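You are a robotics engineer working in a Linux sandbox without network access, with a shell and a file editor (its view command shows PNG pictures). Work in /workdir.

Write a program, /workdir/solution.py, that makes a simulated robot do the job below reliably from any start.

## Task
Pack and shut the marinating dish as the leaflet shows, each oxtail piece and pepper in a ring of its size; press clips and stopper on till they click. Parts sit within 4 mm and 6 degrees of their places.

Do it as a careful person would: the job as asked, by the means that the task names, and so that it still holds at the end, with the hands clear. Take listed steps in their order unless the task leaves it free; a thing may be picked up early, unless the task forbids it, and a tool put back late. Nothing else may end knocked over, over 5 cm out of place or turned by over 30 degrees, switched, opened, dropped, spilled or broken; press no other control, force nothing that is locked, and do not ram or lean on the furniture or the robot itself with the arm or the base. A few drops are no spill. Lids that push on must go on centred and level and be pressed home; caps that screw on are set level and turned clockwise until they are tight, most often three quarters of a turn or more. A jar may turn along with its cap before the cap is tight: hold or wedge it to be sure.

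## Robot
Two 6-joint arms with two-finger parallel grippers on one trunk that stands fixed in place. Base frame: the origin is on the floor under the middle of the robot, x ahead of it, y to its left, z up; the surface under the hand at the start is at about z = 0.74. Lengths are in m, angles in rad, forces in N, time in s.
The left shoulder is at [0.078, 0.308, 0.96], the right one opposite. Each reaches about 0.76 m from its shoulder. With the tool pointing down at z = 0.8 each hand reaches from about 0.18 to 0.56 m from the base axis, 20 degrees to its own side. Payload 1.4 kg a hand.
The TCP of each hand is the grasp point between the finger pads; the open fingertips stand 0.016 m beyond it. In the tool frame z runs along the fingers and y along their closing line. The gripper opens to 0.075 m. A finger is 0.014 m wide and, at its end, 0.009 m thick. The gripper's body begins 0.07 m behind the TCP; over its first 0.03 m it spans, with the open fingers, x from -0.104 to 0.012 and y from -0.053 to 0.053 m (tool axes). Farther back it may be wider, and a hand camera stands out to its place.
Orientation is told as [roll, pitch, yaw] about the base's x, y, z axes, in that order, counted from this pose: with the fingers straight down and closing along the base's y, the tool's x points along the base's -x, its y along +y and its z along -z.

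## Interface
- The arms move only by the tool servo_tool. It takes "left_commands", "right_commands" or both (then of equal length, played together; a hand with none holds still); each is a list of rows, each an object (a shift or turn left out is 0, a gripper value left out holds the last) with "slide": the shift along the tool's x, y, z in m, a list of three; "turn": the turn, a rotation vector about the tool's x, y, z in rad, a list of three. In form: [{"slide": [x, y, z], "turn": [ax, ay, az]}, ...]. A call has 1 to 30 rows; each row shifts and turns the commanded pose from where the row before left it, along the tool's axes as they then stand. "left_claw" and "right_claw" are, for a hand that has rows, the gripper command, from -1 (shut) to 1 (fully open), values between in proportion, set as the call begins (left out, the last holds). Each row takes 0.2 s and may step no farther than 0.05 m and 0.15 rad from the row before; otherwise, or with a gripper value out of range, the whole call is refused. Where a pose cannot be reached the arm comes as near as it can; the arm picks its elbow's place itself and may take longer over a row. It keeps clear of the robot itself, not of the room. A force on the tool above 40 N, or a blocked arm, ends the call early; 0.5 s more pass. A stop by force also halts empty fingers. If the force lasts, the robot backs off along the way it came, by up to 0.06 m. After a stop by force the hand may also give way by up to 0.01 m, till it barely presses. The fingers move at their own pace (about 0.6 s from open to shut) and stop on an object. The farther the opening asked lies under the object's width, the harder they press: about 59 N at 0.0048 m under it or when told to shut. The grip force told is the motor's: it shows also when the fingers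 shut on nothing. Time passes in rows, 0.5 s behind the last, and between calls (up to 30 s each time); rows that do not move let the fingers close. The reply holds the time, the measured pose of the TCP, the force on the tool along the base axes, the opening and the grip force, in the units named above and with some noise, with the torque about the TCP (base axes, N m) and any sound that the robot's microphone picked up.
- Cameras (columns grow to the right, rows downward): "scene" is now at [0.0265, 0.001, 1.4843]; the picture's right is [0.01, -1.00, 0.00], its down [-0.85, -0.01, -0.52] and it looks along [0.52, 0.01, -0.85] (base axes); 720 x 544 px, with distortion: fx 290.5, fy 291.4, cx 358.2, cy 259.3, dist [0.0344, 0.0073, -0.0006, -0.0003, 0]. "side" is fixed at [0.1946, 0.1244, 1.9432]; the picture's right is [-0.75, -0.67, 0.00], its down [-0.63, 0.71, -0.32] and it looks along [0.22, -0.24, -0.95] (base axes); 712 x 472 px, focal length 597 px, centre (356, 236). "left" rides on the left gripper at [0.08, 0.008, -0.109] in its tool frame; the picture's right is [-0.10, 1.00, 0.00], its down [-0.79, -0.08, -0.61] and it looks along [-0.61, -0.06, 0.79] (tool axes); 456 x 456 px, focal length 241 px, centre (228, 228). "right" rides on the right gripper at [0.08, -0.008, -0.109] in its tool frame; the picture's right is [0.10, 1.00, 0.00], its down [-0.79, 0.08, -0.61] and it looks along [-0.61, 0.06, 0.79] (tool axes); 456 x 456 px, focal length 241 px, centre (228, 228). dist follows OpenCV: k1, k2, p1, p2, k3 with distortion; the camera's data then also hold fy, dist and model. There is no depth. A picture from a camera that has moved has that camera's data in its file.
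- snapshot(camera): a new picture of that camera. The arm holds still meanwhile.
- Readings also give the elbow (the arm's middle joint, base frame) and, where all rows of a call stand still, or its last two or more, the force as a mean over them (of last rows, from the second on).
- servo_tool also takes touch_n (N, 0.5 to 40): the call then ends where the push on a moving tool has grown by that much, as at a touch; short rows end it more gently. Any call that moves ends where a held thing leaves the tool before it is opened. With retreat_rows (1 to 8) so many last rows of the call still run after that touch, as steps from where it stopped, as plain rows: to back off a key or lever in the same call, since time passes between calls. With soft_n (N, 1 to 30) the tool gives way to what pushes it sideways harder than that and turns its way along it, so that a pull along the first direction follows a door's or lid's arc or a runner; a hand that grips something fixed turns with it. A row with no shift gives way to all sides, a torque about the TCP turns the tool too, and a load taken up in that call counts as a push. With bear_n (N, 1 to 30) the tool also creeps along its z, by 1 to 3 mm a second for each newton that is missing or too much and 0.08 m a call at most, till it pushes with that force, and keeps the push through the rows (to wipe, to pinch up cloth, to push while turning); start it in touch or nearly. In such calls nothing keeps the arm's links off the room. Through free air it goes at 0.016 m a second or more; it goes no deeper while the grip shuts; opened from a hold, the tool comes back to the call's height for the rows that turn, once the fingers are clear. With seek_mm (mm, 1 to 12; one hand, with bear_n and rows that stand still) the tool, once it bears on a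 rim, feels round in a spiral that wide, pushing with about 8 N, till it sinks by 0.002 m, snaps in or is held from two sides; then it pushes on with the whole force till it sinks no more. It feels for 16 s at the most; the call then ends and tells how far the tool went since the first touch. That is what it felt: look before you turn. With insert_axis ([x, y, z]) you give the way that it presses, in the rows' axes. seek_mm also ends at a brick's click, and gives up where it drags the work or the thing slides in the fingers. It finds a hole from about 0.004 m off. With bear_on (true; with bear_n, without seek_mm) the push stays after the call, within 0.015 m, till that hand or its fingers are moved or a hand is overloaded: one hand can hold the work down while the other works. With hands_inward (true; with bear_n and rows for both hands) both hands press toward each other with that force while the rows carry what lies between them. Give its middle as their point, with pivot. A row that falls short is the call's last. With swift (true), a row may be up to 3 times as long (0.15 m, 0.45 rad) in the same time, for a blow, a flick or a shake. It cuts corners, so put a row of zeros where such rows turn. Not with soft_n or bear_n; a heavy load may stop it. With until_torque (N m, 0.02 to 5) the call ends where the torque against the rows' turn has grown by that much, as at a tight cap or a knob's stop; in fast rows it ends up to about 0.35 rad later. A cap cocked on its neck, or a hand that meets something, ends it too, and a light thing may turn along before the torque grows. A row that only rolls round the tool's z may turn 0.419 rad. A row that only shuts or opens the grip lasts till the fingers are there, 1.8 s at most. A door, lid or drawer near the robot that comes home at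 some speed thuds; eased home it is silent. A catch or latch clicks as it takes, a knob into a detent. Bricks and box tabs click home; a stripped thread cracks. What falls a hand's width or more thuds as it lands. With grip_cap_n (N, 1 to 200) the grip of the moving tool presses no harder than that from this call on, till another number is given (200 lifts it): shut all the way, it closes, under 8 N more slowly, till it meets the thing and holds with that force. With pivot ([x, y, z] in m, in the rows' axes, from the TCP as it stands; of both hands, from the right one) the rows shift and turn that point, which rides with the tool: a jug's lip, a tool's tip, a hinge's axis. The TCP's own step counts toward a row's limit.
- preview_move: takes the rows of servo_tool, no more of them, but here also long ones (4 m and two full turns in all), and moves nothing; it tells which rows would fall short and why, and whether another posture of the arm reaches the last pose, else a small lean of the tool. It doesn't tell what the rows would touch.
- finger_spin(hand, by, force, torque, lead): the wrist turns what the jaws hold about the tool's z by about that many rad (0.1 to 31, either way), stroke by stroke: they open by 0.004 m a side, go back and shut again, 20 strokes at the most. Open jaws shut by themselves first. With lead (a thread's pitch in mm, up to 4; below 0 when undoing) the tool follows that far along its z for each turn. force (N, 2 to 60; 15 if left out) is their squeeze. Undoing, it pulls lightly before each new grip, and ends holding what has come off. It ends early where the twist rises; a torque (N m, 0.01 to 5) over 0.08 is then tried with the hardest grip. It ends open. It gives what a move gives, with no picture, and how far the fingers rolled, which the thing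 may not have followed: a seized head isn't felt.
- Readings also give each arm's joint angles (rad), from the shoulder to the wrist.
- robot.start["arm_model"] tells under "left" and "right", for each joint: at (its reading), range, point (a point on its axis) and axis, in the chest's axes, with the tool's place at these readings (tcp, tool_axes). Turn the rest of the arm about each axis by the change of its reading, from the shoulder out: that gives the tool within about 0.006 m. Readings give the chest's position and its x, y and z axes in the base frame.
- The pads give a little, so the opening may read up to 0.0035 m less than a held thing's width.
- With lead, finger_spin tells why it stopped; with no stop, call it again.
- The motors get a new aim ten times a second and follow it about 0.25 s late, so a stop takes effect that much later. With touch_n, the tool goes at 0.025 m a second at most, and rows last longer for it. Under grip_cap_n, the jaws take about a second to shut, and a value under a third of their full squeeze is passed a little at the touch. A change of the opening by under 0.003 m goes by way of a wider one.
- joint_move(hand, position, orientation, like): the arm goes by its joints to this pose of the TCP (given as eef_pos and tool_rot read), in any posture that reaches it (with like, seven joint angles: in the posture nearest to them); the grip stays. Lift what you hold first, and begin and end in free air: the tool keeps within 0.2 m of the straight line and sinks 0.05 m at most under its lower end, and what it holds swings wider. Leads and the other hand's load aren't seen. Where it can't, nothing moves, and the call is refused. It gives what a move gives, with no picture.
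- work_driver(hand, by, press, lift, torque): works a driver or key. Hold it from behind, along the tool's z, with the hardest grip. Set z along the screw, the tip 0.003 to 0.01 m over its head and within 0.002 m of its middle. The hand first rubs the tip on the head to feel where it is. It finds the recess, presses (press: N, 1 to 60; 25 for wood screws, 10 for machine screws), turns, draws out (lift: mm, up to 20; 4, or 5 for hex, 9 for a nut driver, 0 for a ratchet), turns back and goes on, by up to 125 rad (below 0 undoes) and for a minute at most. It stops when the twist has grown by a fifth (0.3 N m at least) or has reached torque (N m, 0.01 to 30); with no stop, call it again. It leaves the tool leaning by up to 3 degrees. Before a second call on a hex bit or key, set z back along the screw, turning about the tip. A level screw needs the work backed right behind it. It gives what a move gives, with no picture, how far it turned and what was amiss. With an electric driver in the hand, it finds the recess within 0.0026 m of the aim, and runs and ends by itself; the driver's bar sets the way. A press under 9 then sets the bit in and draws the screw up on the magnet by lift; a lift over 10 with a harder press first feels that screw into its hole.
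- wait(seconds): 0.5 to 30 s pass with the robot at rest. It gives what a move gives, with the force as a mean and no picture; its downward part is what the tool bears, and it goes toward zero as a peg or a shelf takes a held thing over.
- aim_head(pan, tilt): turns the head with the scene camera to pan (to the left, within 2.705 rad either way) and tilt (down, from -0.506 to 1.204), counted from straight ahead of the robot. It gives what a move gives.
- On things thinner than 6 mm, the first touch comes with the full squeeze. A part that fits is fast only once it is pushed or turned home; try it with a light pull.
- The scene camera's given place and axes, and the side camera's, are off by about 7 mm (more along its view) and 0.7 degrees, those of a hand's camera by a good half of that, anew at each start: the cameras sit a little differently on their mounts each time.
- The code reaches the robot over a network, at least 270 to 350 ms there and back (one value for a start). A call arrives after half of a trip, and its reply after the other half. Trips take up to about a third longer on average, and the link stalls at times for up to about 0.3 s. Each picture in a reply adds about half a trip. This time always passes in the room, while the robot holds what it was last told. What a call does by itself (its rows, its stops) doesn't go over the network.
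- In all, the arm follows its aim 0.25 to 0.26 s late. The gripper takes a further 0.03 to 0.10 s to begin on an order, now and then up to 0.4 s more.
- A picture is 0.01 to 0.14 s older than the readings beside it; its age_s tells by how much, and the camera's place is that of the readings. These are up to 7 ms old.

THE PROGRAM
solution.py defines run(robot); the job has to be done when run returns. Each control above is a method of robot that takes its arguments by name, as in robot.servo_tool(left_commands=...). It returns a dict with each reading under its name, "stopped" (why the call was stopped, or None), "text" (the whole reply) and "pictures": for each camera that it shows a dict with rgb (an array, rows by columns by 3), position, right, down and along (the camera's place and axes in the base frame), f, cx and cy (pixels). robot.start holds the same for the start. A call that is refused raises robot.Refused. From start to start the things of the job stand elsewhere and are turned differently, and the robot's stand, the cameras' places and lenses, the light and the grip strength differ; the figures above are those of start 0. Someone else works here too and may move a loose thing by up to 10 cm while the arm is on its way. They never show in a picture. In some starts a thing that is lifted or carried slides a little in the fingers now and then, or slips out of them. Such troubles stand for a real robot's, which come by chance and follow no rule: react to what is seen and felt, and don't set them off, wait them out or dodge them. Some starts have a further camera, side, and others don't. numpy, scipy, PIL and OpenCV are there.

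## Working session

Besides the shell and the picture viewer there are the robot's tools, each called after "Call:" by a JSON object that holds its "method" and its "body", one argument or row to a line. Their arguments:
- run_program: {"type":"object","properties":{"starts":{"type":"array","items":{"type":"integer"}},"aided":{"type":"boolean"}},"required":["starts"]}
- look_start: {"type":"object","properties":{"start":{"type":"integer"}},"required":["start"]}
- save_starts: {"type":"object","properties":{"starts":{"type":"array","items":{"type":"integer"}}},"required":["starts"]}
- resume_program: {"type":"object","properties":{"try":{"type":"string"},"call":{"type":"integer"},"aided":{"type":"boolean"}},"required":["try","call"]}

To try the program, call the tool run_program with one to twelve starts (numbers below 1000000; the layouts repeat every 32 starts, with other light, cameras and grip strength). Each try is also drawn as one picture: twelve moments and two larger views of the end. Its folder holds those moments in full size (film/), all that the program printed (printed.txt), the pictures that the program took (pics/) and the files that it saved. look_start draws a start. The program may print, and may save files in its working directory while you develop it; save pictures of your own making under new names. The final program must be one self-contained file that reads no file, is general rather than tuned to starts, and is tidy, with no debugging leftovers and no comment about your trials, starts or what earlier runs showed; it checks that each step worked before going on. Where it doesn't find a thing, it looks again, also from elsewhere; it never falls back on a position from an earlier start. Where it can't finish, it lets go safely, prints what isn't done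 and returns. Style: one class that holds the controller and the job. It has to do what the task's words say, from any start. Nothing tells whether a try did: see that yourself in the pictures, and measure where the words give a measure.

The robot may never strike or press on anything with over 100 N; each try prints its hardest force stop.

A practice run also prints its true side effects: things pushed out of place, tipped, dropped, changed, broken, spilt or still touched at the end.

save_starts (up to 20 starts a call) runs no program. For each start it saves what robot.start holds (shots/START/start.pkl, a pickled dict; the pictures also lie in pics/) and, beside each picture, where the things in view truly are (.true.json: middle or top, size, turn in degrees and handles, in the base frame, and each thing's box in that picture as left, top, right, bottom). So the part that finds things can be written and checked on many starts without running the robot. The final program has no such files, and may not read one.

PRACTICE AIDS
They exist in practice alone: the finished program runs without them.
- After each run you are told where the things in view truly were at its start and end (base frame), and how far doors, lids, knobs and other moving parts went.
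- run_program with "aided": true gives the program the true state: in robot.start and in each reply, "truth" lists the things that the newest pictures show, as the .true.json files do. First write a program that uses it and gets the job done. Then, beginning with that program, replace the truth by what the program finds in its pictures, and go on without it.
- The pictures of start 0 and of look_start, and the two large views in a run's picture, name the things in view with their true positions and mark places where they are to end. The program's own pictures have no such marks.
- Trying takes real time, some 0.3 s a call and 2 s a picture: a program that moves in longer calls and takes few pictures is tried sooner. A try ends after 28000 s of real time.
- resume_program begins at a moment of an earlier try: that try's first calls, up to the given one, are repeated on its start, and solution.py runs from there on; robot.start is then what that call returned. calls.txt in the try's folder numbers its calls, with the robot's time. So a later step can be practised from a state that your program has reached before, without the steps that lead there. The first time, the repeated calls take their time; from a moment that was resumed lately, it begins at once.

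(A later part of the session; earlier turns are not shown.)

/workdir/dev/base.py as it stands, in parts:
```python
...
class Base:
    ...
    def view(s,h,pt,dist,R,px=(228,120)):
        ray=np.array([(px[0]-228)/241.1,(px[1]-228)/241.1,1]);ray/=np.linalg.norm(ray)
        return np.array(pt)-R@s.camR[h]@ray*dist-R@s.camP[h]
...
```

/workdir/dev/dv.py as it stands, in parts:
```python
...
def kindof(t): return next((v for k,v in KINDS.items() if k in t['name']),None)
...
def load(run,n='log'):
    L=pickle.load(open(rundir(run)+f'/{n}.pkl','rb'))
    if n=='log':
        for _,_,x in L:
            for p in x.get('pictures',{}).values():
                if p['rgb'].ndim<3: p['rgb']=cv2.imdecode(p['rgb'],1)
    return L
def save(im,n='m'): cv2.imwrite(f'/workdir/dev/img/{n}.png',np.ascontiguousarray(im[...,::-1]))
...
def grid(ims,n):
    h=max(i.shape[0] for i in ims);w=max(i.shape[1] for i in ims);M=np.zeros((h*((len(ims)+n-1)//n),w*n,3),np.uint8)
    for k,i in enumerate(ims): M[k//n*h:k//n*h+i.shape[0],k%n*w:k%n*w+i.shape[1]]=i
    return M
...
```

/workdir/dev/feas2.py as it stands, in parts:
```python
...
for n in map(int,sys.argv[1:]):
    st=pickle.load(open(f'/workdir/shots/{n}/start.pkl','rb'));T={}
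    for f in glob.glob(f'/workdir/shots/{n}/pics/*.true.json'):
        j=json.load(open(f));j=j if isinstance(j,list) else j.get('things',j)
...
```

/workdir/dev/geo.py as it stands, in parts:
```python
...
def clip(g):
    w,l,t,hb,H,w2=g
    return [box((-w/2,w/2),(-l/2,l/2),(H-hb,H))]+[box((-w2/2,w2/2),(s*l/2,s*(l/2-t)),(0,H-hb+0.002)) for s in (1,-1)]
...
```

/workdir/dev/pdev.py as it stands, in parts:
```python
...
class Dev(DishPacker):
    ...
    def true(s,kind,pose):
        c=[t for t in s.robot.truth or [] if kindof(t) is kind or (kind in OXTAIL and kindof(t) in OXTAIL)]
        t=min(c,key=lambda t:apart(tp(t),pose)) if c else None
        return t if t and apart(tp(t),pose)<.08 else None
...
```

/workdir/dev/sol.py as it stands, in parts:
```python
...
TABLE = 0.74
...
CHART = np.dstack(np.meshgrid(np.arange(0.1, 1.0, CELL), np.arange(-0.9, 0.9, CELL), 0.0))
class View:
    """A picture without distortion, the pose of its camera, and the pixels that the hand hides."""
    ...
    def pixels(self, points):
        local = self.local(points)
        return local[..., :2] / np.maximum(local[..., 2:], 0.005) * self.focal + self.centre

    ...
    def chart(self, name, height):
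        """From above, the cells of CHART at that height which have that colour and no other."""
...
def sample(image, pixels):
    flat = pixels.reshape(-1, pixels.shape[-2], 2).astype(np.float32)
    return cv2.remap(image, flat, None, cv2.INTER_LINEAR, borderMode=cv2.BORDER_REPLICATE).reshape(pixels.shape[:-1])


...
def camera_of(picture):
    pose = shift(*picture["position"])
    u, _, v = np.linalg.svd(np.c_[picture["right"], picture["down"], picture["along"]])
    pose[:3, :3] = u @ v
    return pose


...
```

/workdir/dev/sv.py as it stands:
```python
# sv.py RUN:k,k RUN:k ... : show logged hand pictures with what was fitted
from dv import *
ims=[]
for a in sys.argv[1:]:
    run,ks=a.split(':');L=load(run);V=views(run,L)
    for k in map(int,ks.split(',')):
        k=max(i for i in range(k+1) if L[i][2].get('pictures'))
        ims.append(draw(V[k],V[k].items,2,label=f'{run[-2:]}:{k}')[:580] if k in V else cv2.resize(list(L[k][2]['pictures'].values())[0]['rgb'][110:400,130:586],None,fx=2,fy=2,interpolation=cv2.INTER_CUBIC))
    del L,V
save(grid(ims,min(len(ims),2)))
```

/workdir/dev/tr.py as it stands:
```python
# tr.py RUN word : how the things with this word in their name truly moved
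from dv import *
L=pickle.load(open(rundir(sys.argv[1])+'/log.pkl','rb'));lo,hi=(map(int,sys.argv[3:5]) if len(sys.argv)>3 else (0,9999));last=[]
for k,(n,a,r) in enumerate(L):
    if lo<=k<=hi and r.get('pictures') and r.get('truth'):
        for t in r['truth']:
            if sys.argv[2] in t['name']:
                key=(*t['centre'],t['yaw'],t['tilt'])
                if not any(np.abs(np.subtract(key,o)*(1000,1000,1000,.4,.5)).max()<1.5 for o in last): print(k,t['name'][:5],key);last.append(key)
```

```bash
cd /workdir/runs; awk '$1>=493 && $1<=530' 031_start67/notes.txt | grep -v "locate [ps]" | cut -c1-175 | head -40; cd ../dev; python tr.py 031_start67 large 490 540 | cut -c1-200 | head -20; python sv.py 031_start67:512,518,520,522
```

```text
493 1293s    locate dish  sup 0.86 c0.82 seen 1.00 h0 moved [-0.2 -1.0 -1.1 0.1 0.1 -0.1] err[-6.4 2.6 -1.1 -0.3]
493 1293s    locate rack  sup 0.74 c0.40 seen 0.45 h0 moved [-0.6 -0.5 0.3 0.1 0.1 0.7] err[-5.9 2.2 -0.7 -0.6]
493 1293s    locate rack  sup 0.74 c0.38 seen 0.42 h0 moved [0.1 -0.2 -0.2 0.0 0.0 -0.0] err[-6.1 2.1 -0.2 -0.7]
493 1293s    locate large oxtail  sup 0.88 c0.78 seen 0.98 h0 moved [-0.5 1.1 0.0 0.0 0.0 -5.2] err[-4.5 2.5 -0.1 -10.2]
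493 1293s    locate large oxtail  sup 0.88 c0.82 seen 0.98 h0 moved [0.1 1.0 0.1 0.0 0.0 -4.6] err[-6.3 2.9 -0.2 -4.2]
493 1293s    locate large oxtail  sup 0.71 c0.80 seen 0.98 h0 moved [-0.2 -0.2 0.0 -0.0 0.0 11.9] err[-5.8 2.6 -0.2 6.9]
493 1293s  INSPECTED True est [0.6 0.5 -179.3] rack[-1.0 -1.0 1.0] la1.7/2.0 la0.5/2.0 la1.4/1.0 sm1.3/1.0 sm2.0/1.0 sc2.0/2.2 sc1.1/2.0
495 1301s survey 17 dish[-6.6 2.5 0.0 -0.3] lid[-9.8 1.2 -0.0 -0.0] larg[-2.1 4.5 -0.0 -1.3] clip[-6.1 3.2 0.0 -2.3] clip[-5.4 1.4 0.0 -0.3] clip[-5.8 1.0 0.0 0.3] clip[-6.8 -
495 1301s PLAN large oxtail [439.9 195.5 744.0] left REST [292.0 -20.0 740.0] cost 4.4 w48 face 345 tilt 0 spin 255   cpu 2.5
497 1309s    locate large oxtail  sup 0.80 c0.83 seen 0.99 h0 moved [-0.7 0.8 -0.2 0.0 -0.0 -174.9] err[-2.2 3.5 -0.2 -3.9]
497 1309s    locate tray  sup 1.00 c0.99 seen 0.64 h0 moved [0.4 -3.9 -2.5 0.0 0.1 0.0] 
498 1312s   lower [36.0] at [-1.8 1.6 33.9] F[0.4 0.8 0.7] M[0.1 0.1] lag[-9.5 -2.5 -8.3]
500 1316s   lower [13.0 0.0] at [-0.7 -1.1 -1.1] F[-0.2 0.0 0.1] M[0.3 -0.2] lag[-10.7 -0.1 -8.5]
502 1319s    hold sup 0.75 c0.74 seen 0.55 h0 gap 39.2 moved [-0.5 0.0 -0.1 0.0 0.0 -5.0] err[-2.5 2.4 -0.3 -10.0]
502 1319s  take True gap 39.2
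505 1328s    hold sup 0.86 c0.74 seen 0.56 h0 gap 39.2 moved [-0.2 -0.2 -0.1 0.0 0.0 14.2] err[-2.6 5.1 3.2 4.6]
505 1328s   aim: tool off [9.3 8.5 -51.9 0.0 -0.0 -0.0] world [10.4 4.1 52.2] 
506 1331s   lower [13.0] at [1.8 -0.8 12.5] F[0.5 -0.8 -0.7] M[0.7 -0.1] lag[-9.8 -1.3 -2.5]
508 1337s    home 2 at [-1.0 0.1 -2.5] F[0.0 -1.2 -0.6] M[-0.2 -0.2] lag[-7.8 -2.9 2.9]
514 1355s    home 2 at [-0.1 -0.3 -0.2] F[0.8 -0.3 -1.0] M[-0.1 -0.3] lag[-8.7 -1.4 1.0]
514 1355s   touch 9 h 1.1 at [-0.1 -0.3 2.0] F[0.8 -0.3 -1.0] M[-0.1 -0.3] lag[-8.7 -1.4 1.0]
516 1359s   !! thud 
516 1359s  CONFIRM large oxtail False 
516 1359s PLAN large oxtail [292.0 -20.0 740.0] right seat [486.4 -172.7 753.0] cost 4.3 w48 face 195 tilt 0 spin 165   cpu 0.1
521 1376s    locate large oxtail NONE sup 0.18 c0.17 seen 0.99 h0 moved [9.6 27.0 0.0 0.0 -0.0 22.2] 
523 1379s    locate large oxtail NONE sup 0.18 c0.16 seen 0.99 h0 moved [8.4 26.7 0.0 -0.0 -0.0 23.2] 
523 1379s SETBACK the large oxtail is not where it was seen
528 1392s survey 16 dish[-6.6 2.5 0.0 -0.3] lid[-9.8 1.2 -0.0 -0.0] clip[-6.1 3.2 0.0 -2.3] clip[-5.8 1.0 0.0 0.3] clip[-5.4 1.4 0.0 -0.3] clip[-6.8 -0.9 0.0 -12.0] stop[-4.1 
529 1392s survey 16 dish[-6.6 2.5 0.0 -0.3] lid[-9.8 1.2 -0.0 -0.0] clip[-6.1 3.2 0.0 -2.3] clip[-5.8 1.0 0.0 0.3] clip[-5.4 1.4 0.0 -0.3] clip[-6.8 -0.9 0.0 -12.0] stop[-4.1 
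491 large (0.491, -0.024, 0.77, 121.0, 0)
491 large (0.415, -0.024, 0.77, -98.0, 0)
491 large (0.442, 0.191, 0.761, -59.0, 0)
491 large (0.417, -0.177, 0.77, 114.0, 0)
505 large (0.305, -0.021, 0.808, 168.0, 2)
521 large (0.661, 0.196, 0.021, 155.0, 88)
```

View /workdir/dev/img/m.png

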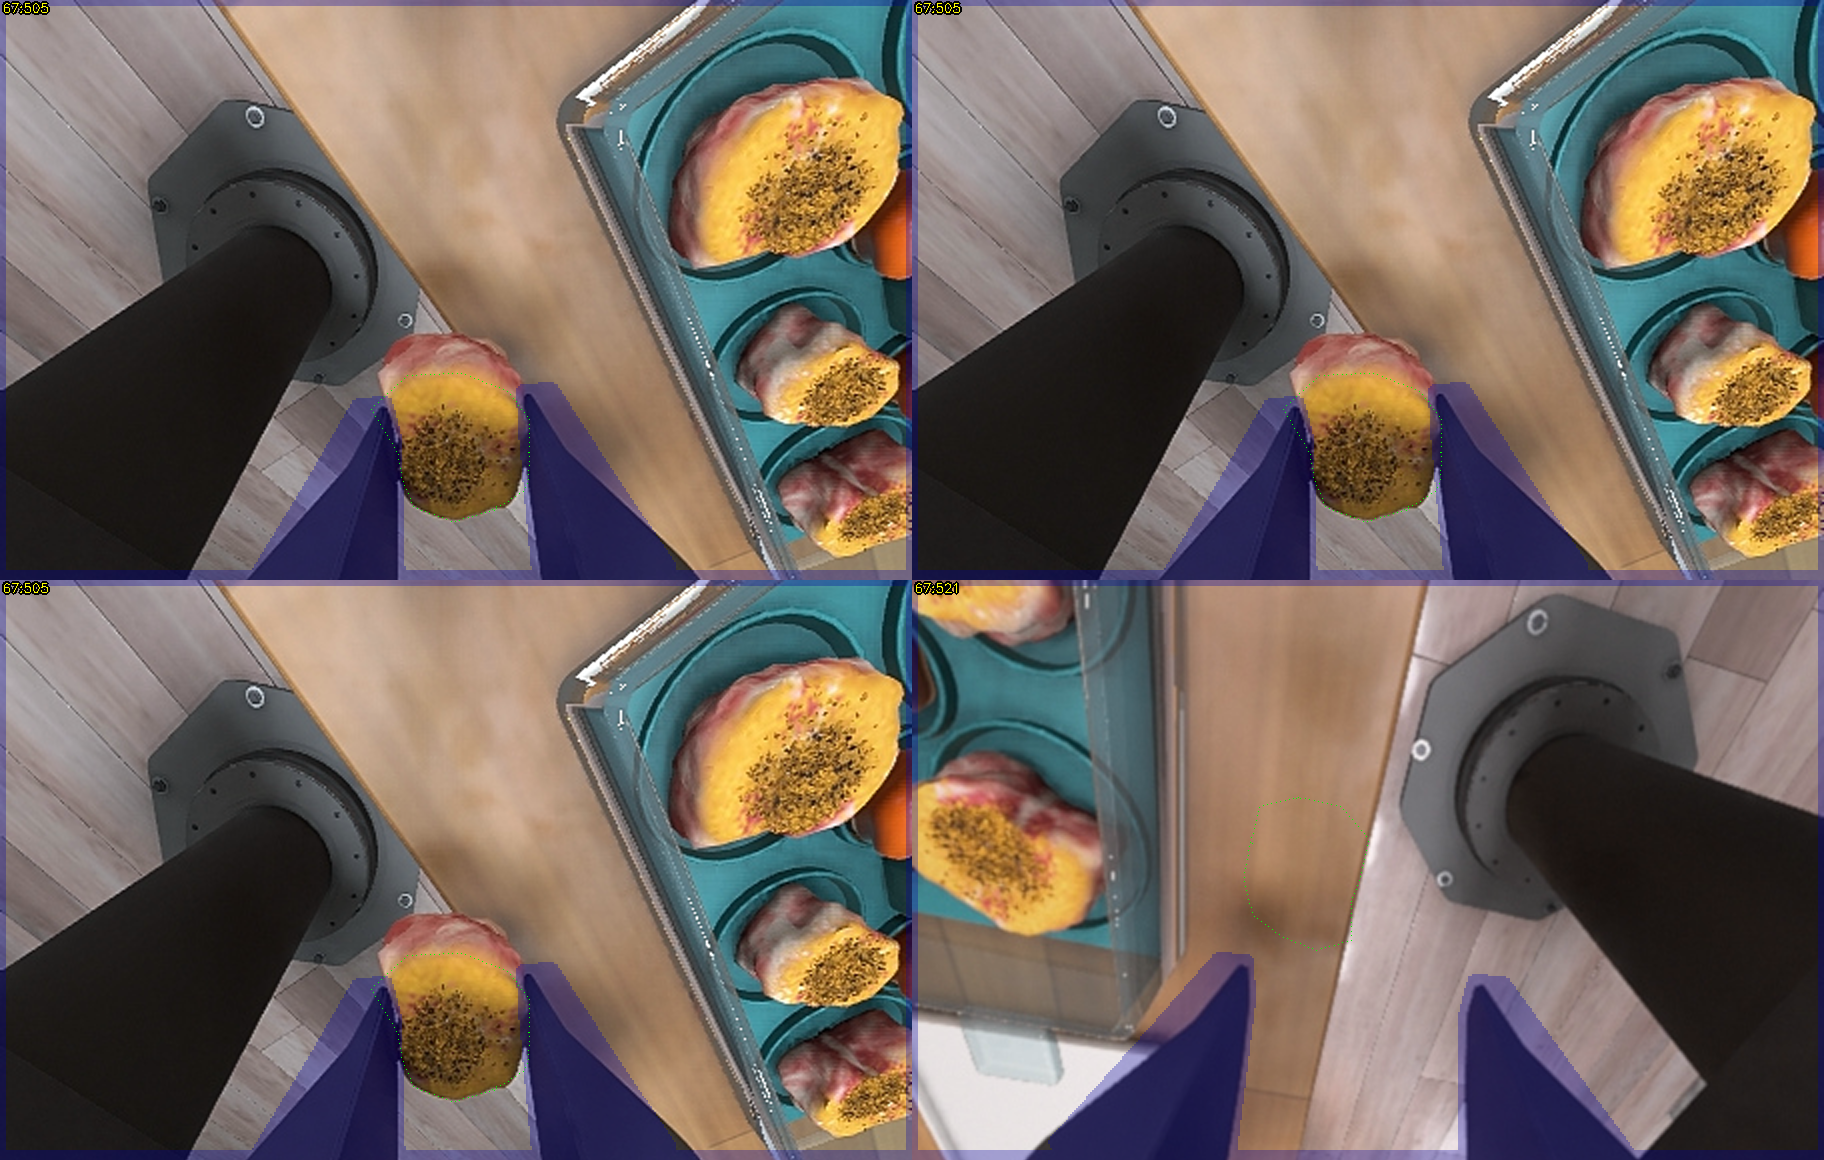

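```bash
cd /workdir/dev; cat > g5.py <<'EOF'
from dv import *
L=load('031_start67');k=max(i for i in range(496) if 'scene' in L[i][2].get('pictures',{}))
p=L[k][2]['pictures']['scene'];v=View(p,camera_of(p))
top=np.stack([sample(v.rgb[...,c].copy(),v.pixels(CHART+(0,0,TABLE))) for c in range(3)],-1)
w=v.chart('wood',TABLE);o=top.copy();o[w==0]=(o[w==0]*.4).astype(np.uint8)
f=lambda a:np.ascontiguousarray(a.transpose(1,0,2)[::-1,::-1])
save(np.vstack([f(top),f(o)]))
EOF
python g5.py
```

```text
(no output)
```

View /workdir/dev/img/m.png

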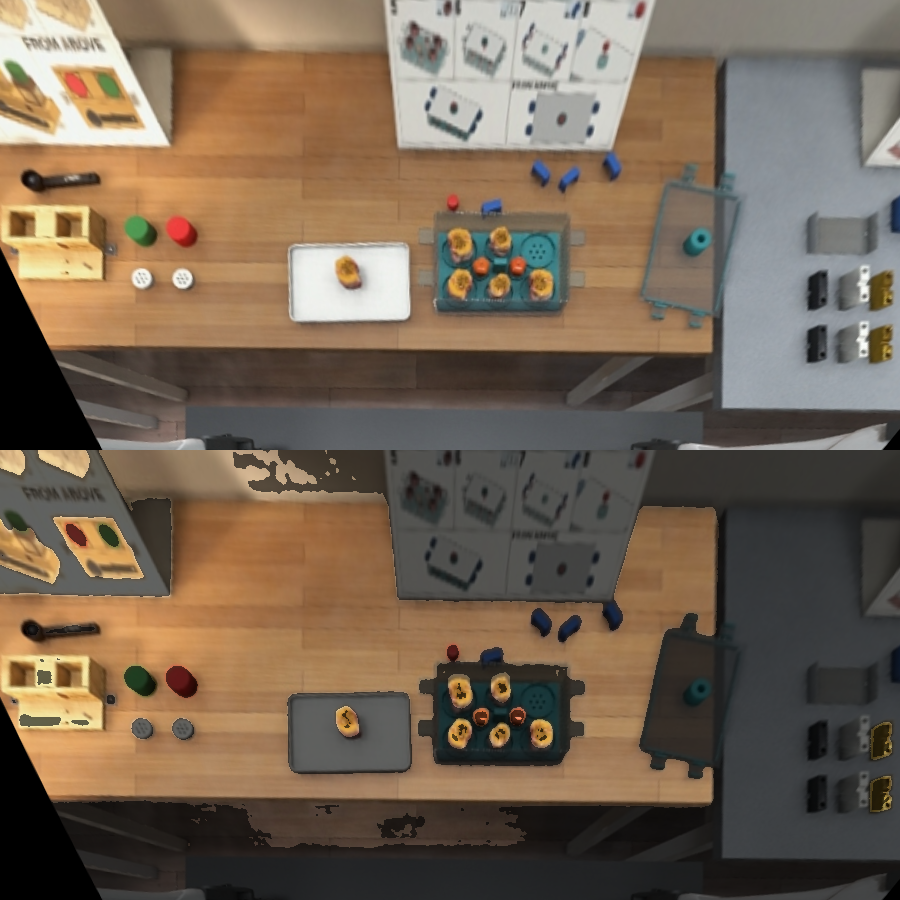

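```bash
cd /workdir/dev; ls ../shots | tr '\n' ' '; cat > g6.py <<'EOF'
from dv import *
import os
def table_edge(view,middle):
    xs=np.arange(0.1,middle[0]-0.08,0.002);ys=np.arange(-0.3,0.5,0.004)
    best=None
    for slope in np.arange(-0.12,0.121,0.015):
        P=np.dstack(np.broadcast_arrays(xs[None]+slope*ys[:,None],middle[1]+ys[:,None],TABLE));px=view.pixels(P)
        c=np.log(np.dstack([sample(view.smooth[...,k].copy(),px) for k in range(3)]))
        c=np.dstack([c[...,0],2*(c[...,0]-c[...,2])])
        d=np.median(c[:,4:]-c[:,:-4],0).sum(1)
        k=d.argmax()
        if best is None or d[k]>best[0]: best=(d[k],xs[k+2],slope,d)
    return best
ims=[]
for n in sorted(map(int,os.listdir('/workdir/shots'))):
    st=pickle.load(open(f'/workdir/shots/{n}/start.pkl','rb'));p=st['pictures']['scene'];v=View(p,camera_of(p))
    T=[]
    for f in glob.glob(f'/workdir/shots/{n}/pics/*.true.json'):
        j=json.load(open(f));T+=j if isinstance(j,list) else j.get('things',j)
    D=next(t['centre'] for t in T if 'dish' in t['name']);lo=min(t['centre'][0] for t in T if kindof(t))
    b=table_edge(v,D);print(n,'%.2f e-dish %.3f slope %.2f lo-e %.3f'%(b[0],b[1]-D[0],b[2],lo-b[1]),end=' | ')
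    top=np.stack([sample(v.rgb[...,c].copy(),v.pixels(CHART[100:700:2,:170:2]+(0,0,TABLE))) for c in range(3)],-1)
    for r in range(0,300,6): top[r,int(np.clip((b[1]+b[2]*(CHART[100+2*r,0,1]-D[1])-.1)/.004,0,84))]=(0,255,0)
    im=np.ascontiguousarray(top.transpose(1,0,2)[::-1,::-1]);cv2.putText(im,str(n),(2,12),0,.4,(0,255,255));ims.append(im)
save(grid(ims,5))
EOF
python g6.py
```

```text
0 1 10 11 12 13 14 15 16 17 18 19 2 20 21 22 23 24 25 26 27 28 29 3 30 31 4 5 6 7 8 9 0 0.92 e-dish -0.159 slope 0.00 lo-e 0.043 | 1 1.11 e-dish -0.172 slope -0.01 lo-e 0.050 | 2 0.91 e-dish -0.153 slope 0.00 lo-e 0.036 | 3 0.74 e-dish -0.149 slope -0.01 lo-e 0.024 | 4 0.82 e-dish -0.147 slope 0.00 lo-e 0.078 | 5 0.75 e-dish -0.159 slope -0.03 lo-e 0.032 | 6 0.98 e-dish -0.151 slope -0.01 lo-e 0.024 | 7 0.91 e-dish -0.112 slope 0.02 lo-e 0.085 | 8 0.82 e-dish -0.147 slope 0.00 lo-e 0.096 | 9 1.19 e-dish -0.123 slope 0.00 lo-e 0.017 | 10 0.71 e-dish -0.163 slope 0.02 lo-e 0.038 | 11 0.90 e-dish -0.147 slope -0.01 lo-e 0.010 | 12 1.34 e-dish -0.115 slope -0.01 lo-e -0.018 | 13 0.89 e-dish -0.156 slope 0.00 lo-e 0.039 | 14 1.04 e-dish -0.135 slope 0.00 lo-e 0.092 | 15 0.94 e-dish -0.169 slope 0.00 lo-e 0.037 | 16 1.08 e-dish -0.124 slope -0.01 lo-e 0.081 | 17 0.85 e-dish -0.161 slope 0.00 lo-e 0.021 | 18 0.99 e-dish -0.152 slope 0.00 lo-e 0.092 | 19 0.88 e-dish -0.115 slope 0.00 lo-e 0.076 | 20 0.88 e-dish -0.164 slope -0.01 lo-e 0.030 | 21 1.39 e-dish -0.107 slope 0.00 lo-e 0.057 | 22 0.93 e-dish -0.149 slope -0.01 lo-e 0.026 | 23 0.88 e-dish -0.135 slope 0.02 lo-e 0.030 | 24 0.87 e-dish -0.140 slope -0.01 lo-e 0.016 | 25 0.87 e-dish -0.151 slope 0.00 lo-e 0.025 | 26 0.88 e-dish -0.143 slope 0.00 lo-e 0.030 | 27 0.87 e-dish -0.147 slope 0.00 lo-e 0.017 | 28 1.03 e-dish -0.151 slope 0.00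 lo-e 0.050 | 29 0.85 e-dish -0.149 slope 0.00 lo-e 0.019 | 30 1.12 e-dish -0.097 slope 0.02 lo-e 0.002 | 31 1.00 e-dish -0.139 slope -0.01 lo-e 0.062 | 
```

View /workdir/dev/img/m.png

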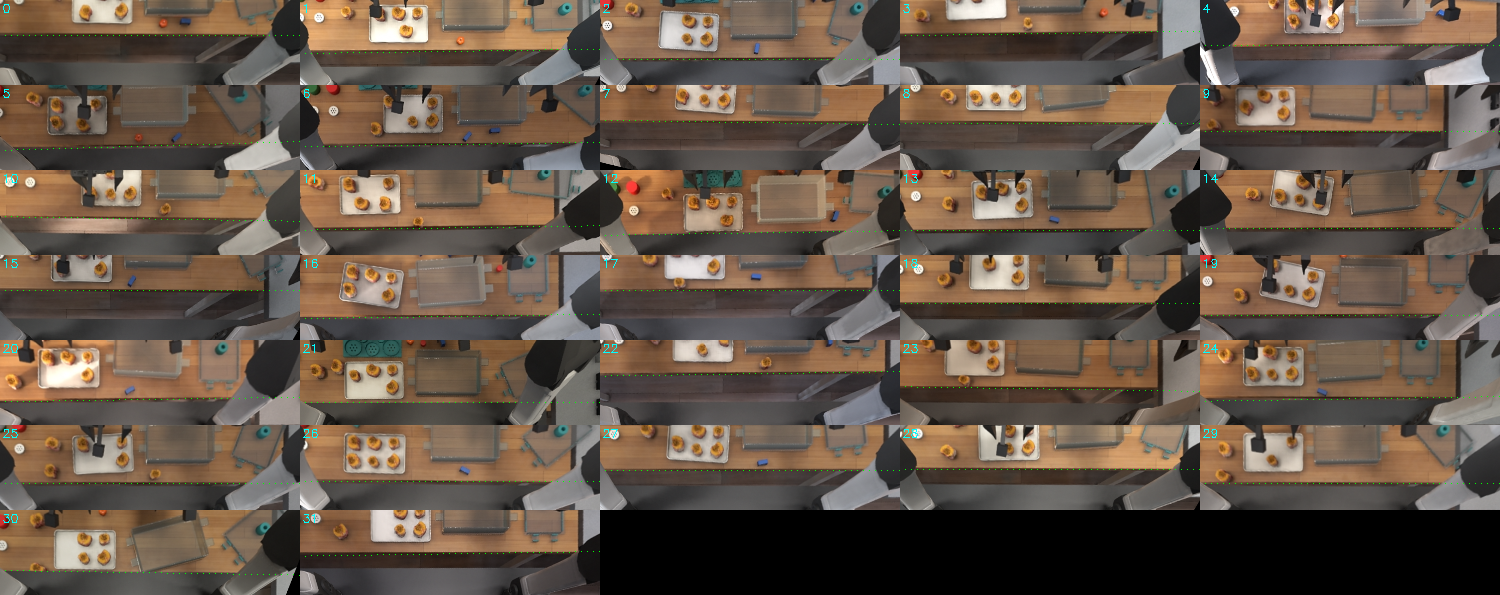

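```bash
cd /workdir/runs; awk '$1>=21 && $1<=137' 031_start67/notes.txt | grep -v "locate [ps]\|home\|lead" | cut -c1-165 | head -64
```

```text
21 57s survey 17 dish[-4.2 4.1 0.0 -0.7] rack[-0.8 3.1 0.0 -0.6] lid[-10.7 0.8 -0.0 -0.4] pepp[-7.1 1.0 0.0 83.0] pepp[-8.8 3.3 0.0 -28.7] larg[0.2 6.4 0.0 -12.2] la
21 57s PLAN rack [682.2 300.1 740.0] left seat [450.8 -95.9 746.0] cost 8.0 w24 face 270 tilt 48 spin 0   cpu 2.3
23 68s    locate dish  sup 0.96 c0.88 seen 0.95 h0 moved [-2.8 -0.7 0.1 0.1 0.5 0.4] err[-3.5 1.3 0.1 -0.3]
25 72s    locate rack  sup 0.59 c0.88 seen 0.39 h29 moved [-0.8 -0.5 0.6 -0.1 0.0 0.4] err[0.0 2.7 0.6 -0.3]
26 75s   lower [36.0] at [-0.2 1.1 37.9] F[-0.2 0.3 0.7] M[-0.1 0.0] lag[-1.2 0.5 -6.2]
28 79s   lower [13.0 0.0] at [2.6 -0.0 2.3] F[-1.9 0.5 1.1] M[0.0 -0.4] lag[-2.1 -2.1 -3.8]
29 81s  take True gap 25.1
32 88s    hold sup 0.67 c0.63 seen 0.61 h6 gap 25.1 moved [-0.9 5.0 -2.1 1.3 1.2 -1.8] err[-6.2 2.8 7.9 -1.4]
32 88s   aim: tool off [-57.3 3.7 -55.9 2.0 0.7 1.0] world [-5.2 1.9 79.9] TRUE[-0.0 3.0 72.0 -1.0] tilt 2 EST[1.5 5.7 79.9]
34 92s   lower [78.0 66.0] at [1.5 -0.0 66.6] F[0.1 -0.8 -0.6] M[0.4 0.2] lag[-3.9 -1.0 -5.0]
35 95s   lower [38.0] at [5.6 -7.2 54.6] F[-0.7 0.6 4.0] M[-3.7 2.0] lag[-9.8 6.6 -21.5]
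37 98s   lower [78.0 66.0] at [-3.0 4.0 61.9] F[-0.6 0.5 -2.3] M[-0.9 -0.5] lag[-2.6 0.1 1.6]
38 101s   lower [38.0] at [1.7 -2.4 54.0] F[-2.7 0.2 2.4] M[-2.4 -0.8] lag[-4.2 2.4 -14.5]
40 104s   lower [78.0 66.0] at [-0.2 0.5 65.0] F[-0.4 -0.3 -1.7] M[0.2 0.1] lag[-1.2 -1.7 3.2]
41 107s   lower [38.0] at [5.2 -4.2 55.1] F[-1.5 -0.4 2.1] M[-3.5 -1.4] lag[-6.7 2.5 -13.8]
43 113s   push (3, 3) at [0.1 0.8 56.5] [0.2 0.2 -0.8] F[0.7 0.0 -2.5] M[-0.3 0.0] lag[-1.8 -2.0 2.1]
44 115s   lower [38.0] at [3.7 -0.7 52.9] F[-1.8 0.2 2.7] M[-3.2 -0.8] lag[-3.5 1.0 -12.7]
46 118s   lower [78.0 66.0] at [0.9 0.4 67.2] F[-0.9 0.6 -1.2] M[0.0 0.1] lag[-2.6 -3.7 3.3]
47 121s   lower [38.0] at [2.9 -3.8 53.0] F[-4.8 4.6 1.4] M[-3.0 -1.4] lag[-6.9 -1.4 -11.7]
49 127s   push (3, 5) at [1.7 -0.5 58.0] [-0.2 -0.7 -1.9] F[0.7 -1.4 -1.8] M[0.0 0.5] lag[-2.7 -3.8 1.9]
50 129s   lower [38.0] at [4.7 -3.7 54.3] F[-3.7 4.7 1.1] M[0.0 -1.1] lag[-7.6 0.0 -14.3]
50 129s SETBACK the rack does not go in
53 140s   lower [13.0] at [3.5 -0.8 12.7] F[-1.2 0.4 -0.6] M[0.0 0.0] lag[-2.8 2.1 -10.0]
57 152s   touch 5 h 7.3 at [-0.4 0.1 11.3] F[3.5 -1.2 -1.7] M[0.2 0.2] lag[-2.3 0.9 -8.1]
61 162s survey 17 dish[-3.5 1.3 0.0 -0.3] rack[-2.0 -3.3 0.0 -2.3] lid[-10.7 0.8 -0.0 -0.4] pepp[-8.8 3.3 0.0 -28.7] pepp[-7.1 1.0 0.0 83.0] larg[0.2 6.4 0.0 -12.2] 
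62 162s survey 17 dish[-3.5 1.3 0.0 -0.3] rack[-2.0 -3.3 0.0 -2.3] lid[-10.7 0.8 -0.0 -0.4] pepp[-7.1 1.0 0.0 83.0] pepp[-8.8 3.3 0.0 -28.7] larg[0.2 6.4 0.0 -12.2] 
62 162s PLAN rack [683.0 299.7 740.0] left REST [451.3 -128.7 800.0] cost 7.9 w24 face 270 tilt 42 spin 300 skew -15 roll 0  cpu 2.2
64 173s    locate dish  sup 0.95 c0.93 seen 0.60 h0 moved [-0.0 -0.4 0.2 0.1 0.7 0.2] err[-3.1 1.2 0.2 -0.2]
66 177s    locate rack  sup 0.65 c0.91 seen 0.60 h24 moved [2.4 -5.6 1.0 -0.1 0.0 2.1] err[1.0 2.1 1.0 -0.2]
67 180s   lower [36.0] at [2.0 0.0 36.2] F[-2.2 -0.6 1.3] M[-0.1 0.4] lag[-6.8 2.7 -18.6]
69 184s   lower [13.0 0.0] at [-1.4 1.5 -2.1] F[-0.6 -0.2 0.9] M[-0.1 0.4] lag[-7.5 -0.1 -17.6]
70 186s  take True gap 27.0
73 194s    hold sup 0.27 c0.29 seen 0.58 h3 gap 26.9 moved [0.0 0.0 -0.0 -0.0 0.0 0.0] err[-2.1 3.5 6.4 -13.4]
73 194s   aim: tool off [-30.3 6.5 -43.2 -1.3 0.0 0.1] world [2.4 8.8 52.4] TRUE[5.2 5.1 46.0 14.0] tilt 1 EST[7.3 6.5 52.4]
74 197s   lower [13.0] at [1.2 -1.1 15.1] F[-0.8 1.1 -1.2] M[-0.2 -0.1] lag[-1.8 -5.6 -5.6]
82 221s   touch 9 h 5.9 at [-0.2 -0.2 6.4] F[0.9 -0.4 -0.7] M[0.3 0.7] lag[-1.9 -5.4 -0.1]
84 225s  CONFIRM rack False TRUE[5.2 5.1 46.0 14.0] tilt 1 EST[0.0 0.0 0.0]
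84 225s PLAN rack [451.8 -128.8 800.0] right seat [451.9 -98.8 746.0] cost 0.3 w10 face 0 tilt 0 spin 0   cpu 0.1
87 233s survey 17 dish[-3.1 1.2 0.0 -0.2] rack[-4.2 1.2 0.0 -12.2] lid[-10.7 0.8 -0.0 -0.4] pepp[-8.8 3.3 0.0 -28.7] pepp[-7.1 1.0 0.0 83.0] larg[0.2 6.4 0.0 -12.2] 
104 282s survey 17 dish[-3.1 1.2 0.0 -0.2] rack[-4.2 1.2 0.0 -12.2] lid[-10.7 0.8 -0.0 -0.4] pepp[-8.8 3.3 0.0 -28.7] pepp[-7.1 1.0 0.0 83.0] larg[0.2 6.4 0.0 -12.2]
104 282s calibrated right [-0.6 0.3 -0.0 0.2 -0.8 1.5] [-7.2 3.3 -0.6 -0.3 -0.2 -0.0] [2.3 -0.6 6.6 -0.4 -0.2 0.2]
104 282s PLAN rack [451.8 -128.8 800.0] right seat [451.9 -98.8 746.0] cost 0.4 w10 face 0 tilt 8 spin 0   cpu 0.1
106 290s    locate rack NONE sup 0.35 c0.41 seen 0.52 h5 moved [1.3 -1.0 -0.1 0.8 0.8 8.3] err[-2.6 1.0 -0.1 -3.9]
108 293s    locate rack NONE sup 0.42 c0.60 seen 0.53 h5 moved [-1.5 1.6 -0.2 0.2 0.5 11.0] err[-6.3 1.9 -0.2 -1.2]
108 293s SETBACK the rack is not where it was seen
110 299s survey 17 dish[-3.1 1.2 0.0 -0.2] rack[-5.2 2.2 -4.0 -0.2] lid[-10.7 0.8 -0.0 -0.4] pepp[-8.8 3.3 0.0 -28.7] pepp larg[0.2 6.4 0.0 -12.2] larg[0.6 8.1 0.0 1
110 299s PLAN rack [450.8 -127.8 796.0] right seat [451.9 -98.8 746.0] cost 0.8 w24 face 90 tilt 0 spin 180   cpu 0.1
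112 306s    locate rack  sup 0.93 c0.93 seen 0.90 h44 moved [2.0 -2.3 4.0 -0.2 -0.1 0.3] err[-8.2 2.6 0.0 0.1]
113 309s   lower [36.0] at [-1.3 1.3 32.8] F[0.6 0.2 0.2] M[-0.1 0.0] lag[0.5 0.4 -0.9]
115 313s   lower [13.0 0.0] at [0.6 -0.1 0.2] F[0.0 -0.6 0.3] M[0.0 -0.3] lag[-1.0 -0.2 -4.8]
116 314s  take True gap 25.0
119 319s    hold sup 0.90 c0.89 seen 0.73 h41 gap 25.0 moved [0.0 0.0 -0.1 0.2 0.1 -0.1] err[-8.8 2.8 1.1 -0.3]
119 319s   aim: tool off [-1.1 -4.0 -77.1 0.0 -0.3 0.4] world [1.3 -3.8 77.1] TRUE[5.0 4.0 76.0 0.0] tilt 0 EST[3.8 1.5 77.1]
121 323s   lower [78.0 66.0] at [-2.2 0.0 64.1] F[0.2 0.3 -0.8] M[0.0 0.2] lag[-0.3 2.5 2.8]
122 325s   lower [38.0] at [1.4 1.6 49.6] F[0.2 0.8 2.8] M[-3.8 -1.7] lag[-1.4 0.8 -8.8]
124 329s   lower [78.0 66.0] at [0.1 0.0 65.5] F[1.3 1.0 -1.8] M[0.0 -0.2] lag[-0.9 2.0 4.3]
125 331s   lower [38.0] at [0.7 0.4 42.8] F[-0.6 -0.1 -1.2] M[0.4 0.3] lag[-1.4 1.7 -0.4]
126 333s   lower [24.0] at [-0.1 0.3 23.5] F[-1.2 -0.8 -0.8] M[0.2 -0.2] lag[-1.3 1.3 0.1]
127 335s   lower [13.0] at [0.9 0.2 15.2] F[4.8 2.3 -1.3] M[-0.2 0.9] lag[-2.1 0.8 -2.2]
134 356s   touch 8 h 1.6 at [-0.3 -0.4 1.2] F[2.2 -0.6 -1.4] M[-0.4 0.0] lag[1.1 2.5 5.3]
```

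```bash
cd /workdir/runs; awk '$1>=334 && $1<=362' 031_start74/notes.txt | grep -v "locate [psr]\|home\|lead\|survey" | cut -c1-150 | head -30;  awk '$1>=498 && $1<=512' 031_start74/notes.txt | cut -c1-190 | head; cd ../dev; python sv.py 031_start74:338,504
```

```text
334 879s    hold sup 0.71 c0.67 seen 0.63 h0 gap 38.8 moved [0.4 0.3 0.4 0.0 0.0 -7.5] err[17.1 12.8 -1.3 -6.1]
334 879s   aim: tool off [-0.8 -0.5 -1.1 -0.0 -0.0 -0.0] world [0.2 0.9 1.1] TRUE[-1.4 -0.2 2.0 -2.2] tilt 1 EST[0.6 -0.7 -0.1]
338 886s    locate large oxtail  sup 0.71 c0.78 seen 0.99 h0 moved [-2.5 -0.3 0.2 0.0 0.0 4.6] err[19.0 10.0 -1.3 -1.5]
338 886s   sits large oxtail False [-2.5 -0.3 0.2 0.0 0.0 4.6]
338 886s  CORRECT large oxtail TRUE[-1.4 -0.2 0.0 -2.2] tilt 0 EST[-2.5 0.0 0.0]
340 892s   lower [36.0] at [-0.1 -0.3 36.0] F[-0.8 0.8 0.7] M[-0.3 0.0] lag[-1.3 -0.7 -2.2]
342 897s   lower [13.0 0.0] at [1.6 0.5 16.3] F[-2.8 0.3 10.1] M[4.7 -3.4] lag[-4.5 -1.8 -22.6]
343 899s   lower [25.3] at [-2.2 -1.5 19.3] F[-0.1 0.1 -1.0] M[-0.5 -0.4] lag[0.8 0.7 3.8]
343 899s   SIDESTEP [-1.7 -0.5 0.0]
345 902s   lower [20.3 0.0] at [3.6 1.1 16.4] F[-1.3 0.3 7.8] M[3.4 -2.6] lag[-4.2 -1.4 -14.2]
346 905s   lower [25.4] at [-1.0 -1.0 18.7] F[-0.3 -0.6 -1.2] M[0.3 -0.4] lag[-0.2 -0.2 4.5]
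346 905s   SIDESTEP [1.8 0.0 0.0]
348 908s   lower [20.4 0.0] at [2.3 1.0 16.7] F[-2.3 -0.5 7.1] M[2.8 -1.4] lag[-3.4 -1.5 -15.4]
349 911s   lower [25.7] at [-1.0 -0.3 19.1] F[0.0 0.2 -1.1] M[-0.4 0.1] lag[-0.7 0.4 4.4]
349 911s   SIDESTEP [1.8 0.0 0.0]
351 914s   lower [20.7 0.0] at [1.5 1.7 16.8] F[-1.2 0.2 7.2] M[3.1 -2.2] lag[-1.7 -2.3 -13.7]
351 914s SETBACK the hand does not get down to the large oxtail
351 914s  CONFIRM large oxtail False TRUE[-1.4 -0.2 0.0 -2.2] tilt 0 EST[-2.5 0.0 0.0]
358 933s    locate dish  sup 0.90 c0.87 seen 0.73 h0 moved [-0.3 -1.0 -1.6 0.0 0.0 -0.4] err[20.5 9.9 -1.6 0.1]
358 933s    locate large oxtail  sup 0.86 c0.76 seen 0.99 h0 moved [0.2 1.5 -0.0 -0.0 -0.0 1.5] err[20.9 9.7 -1.0 -2.5]
358 933s    locate large oxtail  sup 0.85 c0.80 seen 0.99 h0 moved [-1.1 -0.8 0.0 0.0 -0.0 -1.2] err[20.9 9.2 -0.9 -5.2]
358 933s  INSPECTED True est [-0.4 1.2 -0.0] rack[-0.0 -1.0 0.0] la2.2/3.2 la2.8/2.2 la1.4/2.2 sm2.0/2.2 sm3.2/3.6 sc1.0/1.4 sc0.0/1.0
358 933s PLAN large oxtail [463.0 -166.0 753.0] right seat [463.1 -164.5 753.0] cost 9.0 w55 face 240 tilt 0 spin 30   cpu 0.1
360 938s    locate large oxtail  sup 0.79 c0.77 seen 0.99 h0 moved [0.8 -0.6 0.0 0.0 -0.0 -4.8] err[18.1 11.0 0.0 -6.4]
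361 942s   lower [36.0] at [-1.0 2.2 40.0] F[-0.8 -0.3 0.8] M[-0.4 0.1] lag[-1.9 0.6 -4.4]
498 1283s    hold sup 0.67 c0.44 seen 0.51 h0 gap 35.7 moved [-0.0 -0.0 0.1 0.0 0.0 0.0] err[18.5 13.2 -0.6 0.1]
498 1283s    locate lid  sup 0.71 c0.63 seen 0.57 h0 moved [-0.1 0.5 -0.3 -0.2 0.0 -0.1] err[18.2 11.0 -1.3 -0.0]
498 1283s   aim: tool off [-2.7 -0.2 -7.1 0.1 -0.2 -0.2] world [0.2 0.6 7.6] TRUE[0.0 1.5 7.0 0.0] tilt 1 EST[-0.3 -0.7 7.4]
499 1285s   !! snap 
499 1285s   lower [-3.0] at [0.4 0.9 1.1] F[0.5 1.2 1.9] M[-1.7 1.6] lag[-1.0 -0.7 -8.1]
502 1291s  CONFIRM clip True TRUE[0.0 1.5 7.0 0.0] tilt 1 EST[-0.0 -0.0 0.0]
502 1291s PLAN clip [566.5 -175.4 740.0] right seat [461.2 -378.5 786.0] cost 4.4 w37 face 270 tilt 8 spin 180   cpu 0.8
504 1295s    locate clip NONE sup 0.17 c0.15 seen 0.99 h0 moved [-25.8 -6.8 0.1 0.0 -0.0 26.3] err[-10.2 21.5 0.1 -4.8]
506 1298s    locate clip NONE sup 0.17 c0.15 seen 0.99 h0 moved [-26.1 -6.8 0.1 0.0 -0.0 26.0] err[-10.0 21.3 0.1 -5.1]
506 1298s SETBACK the clip is not where it was seen
```

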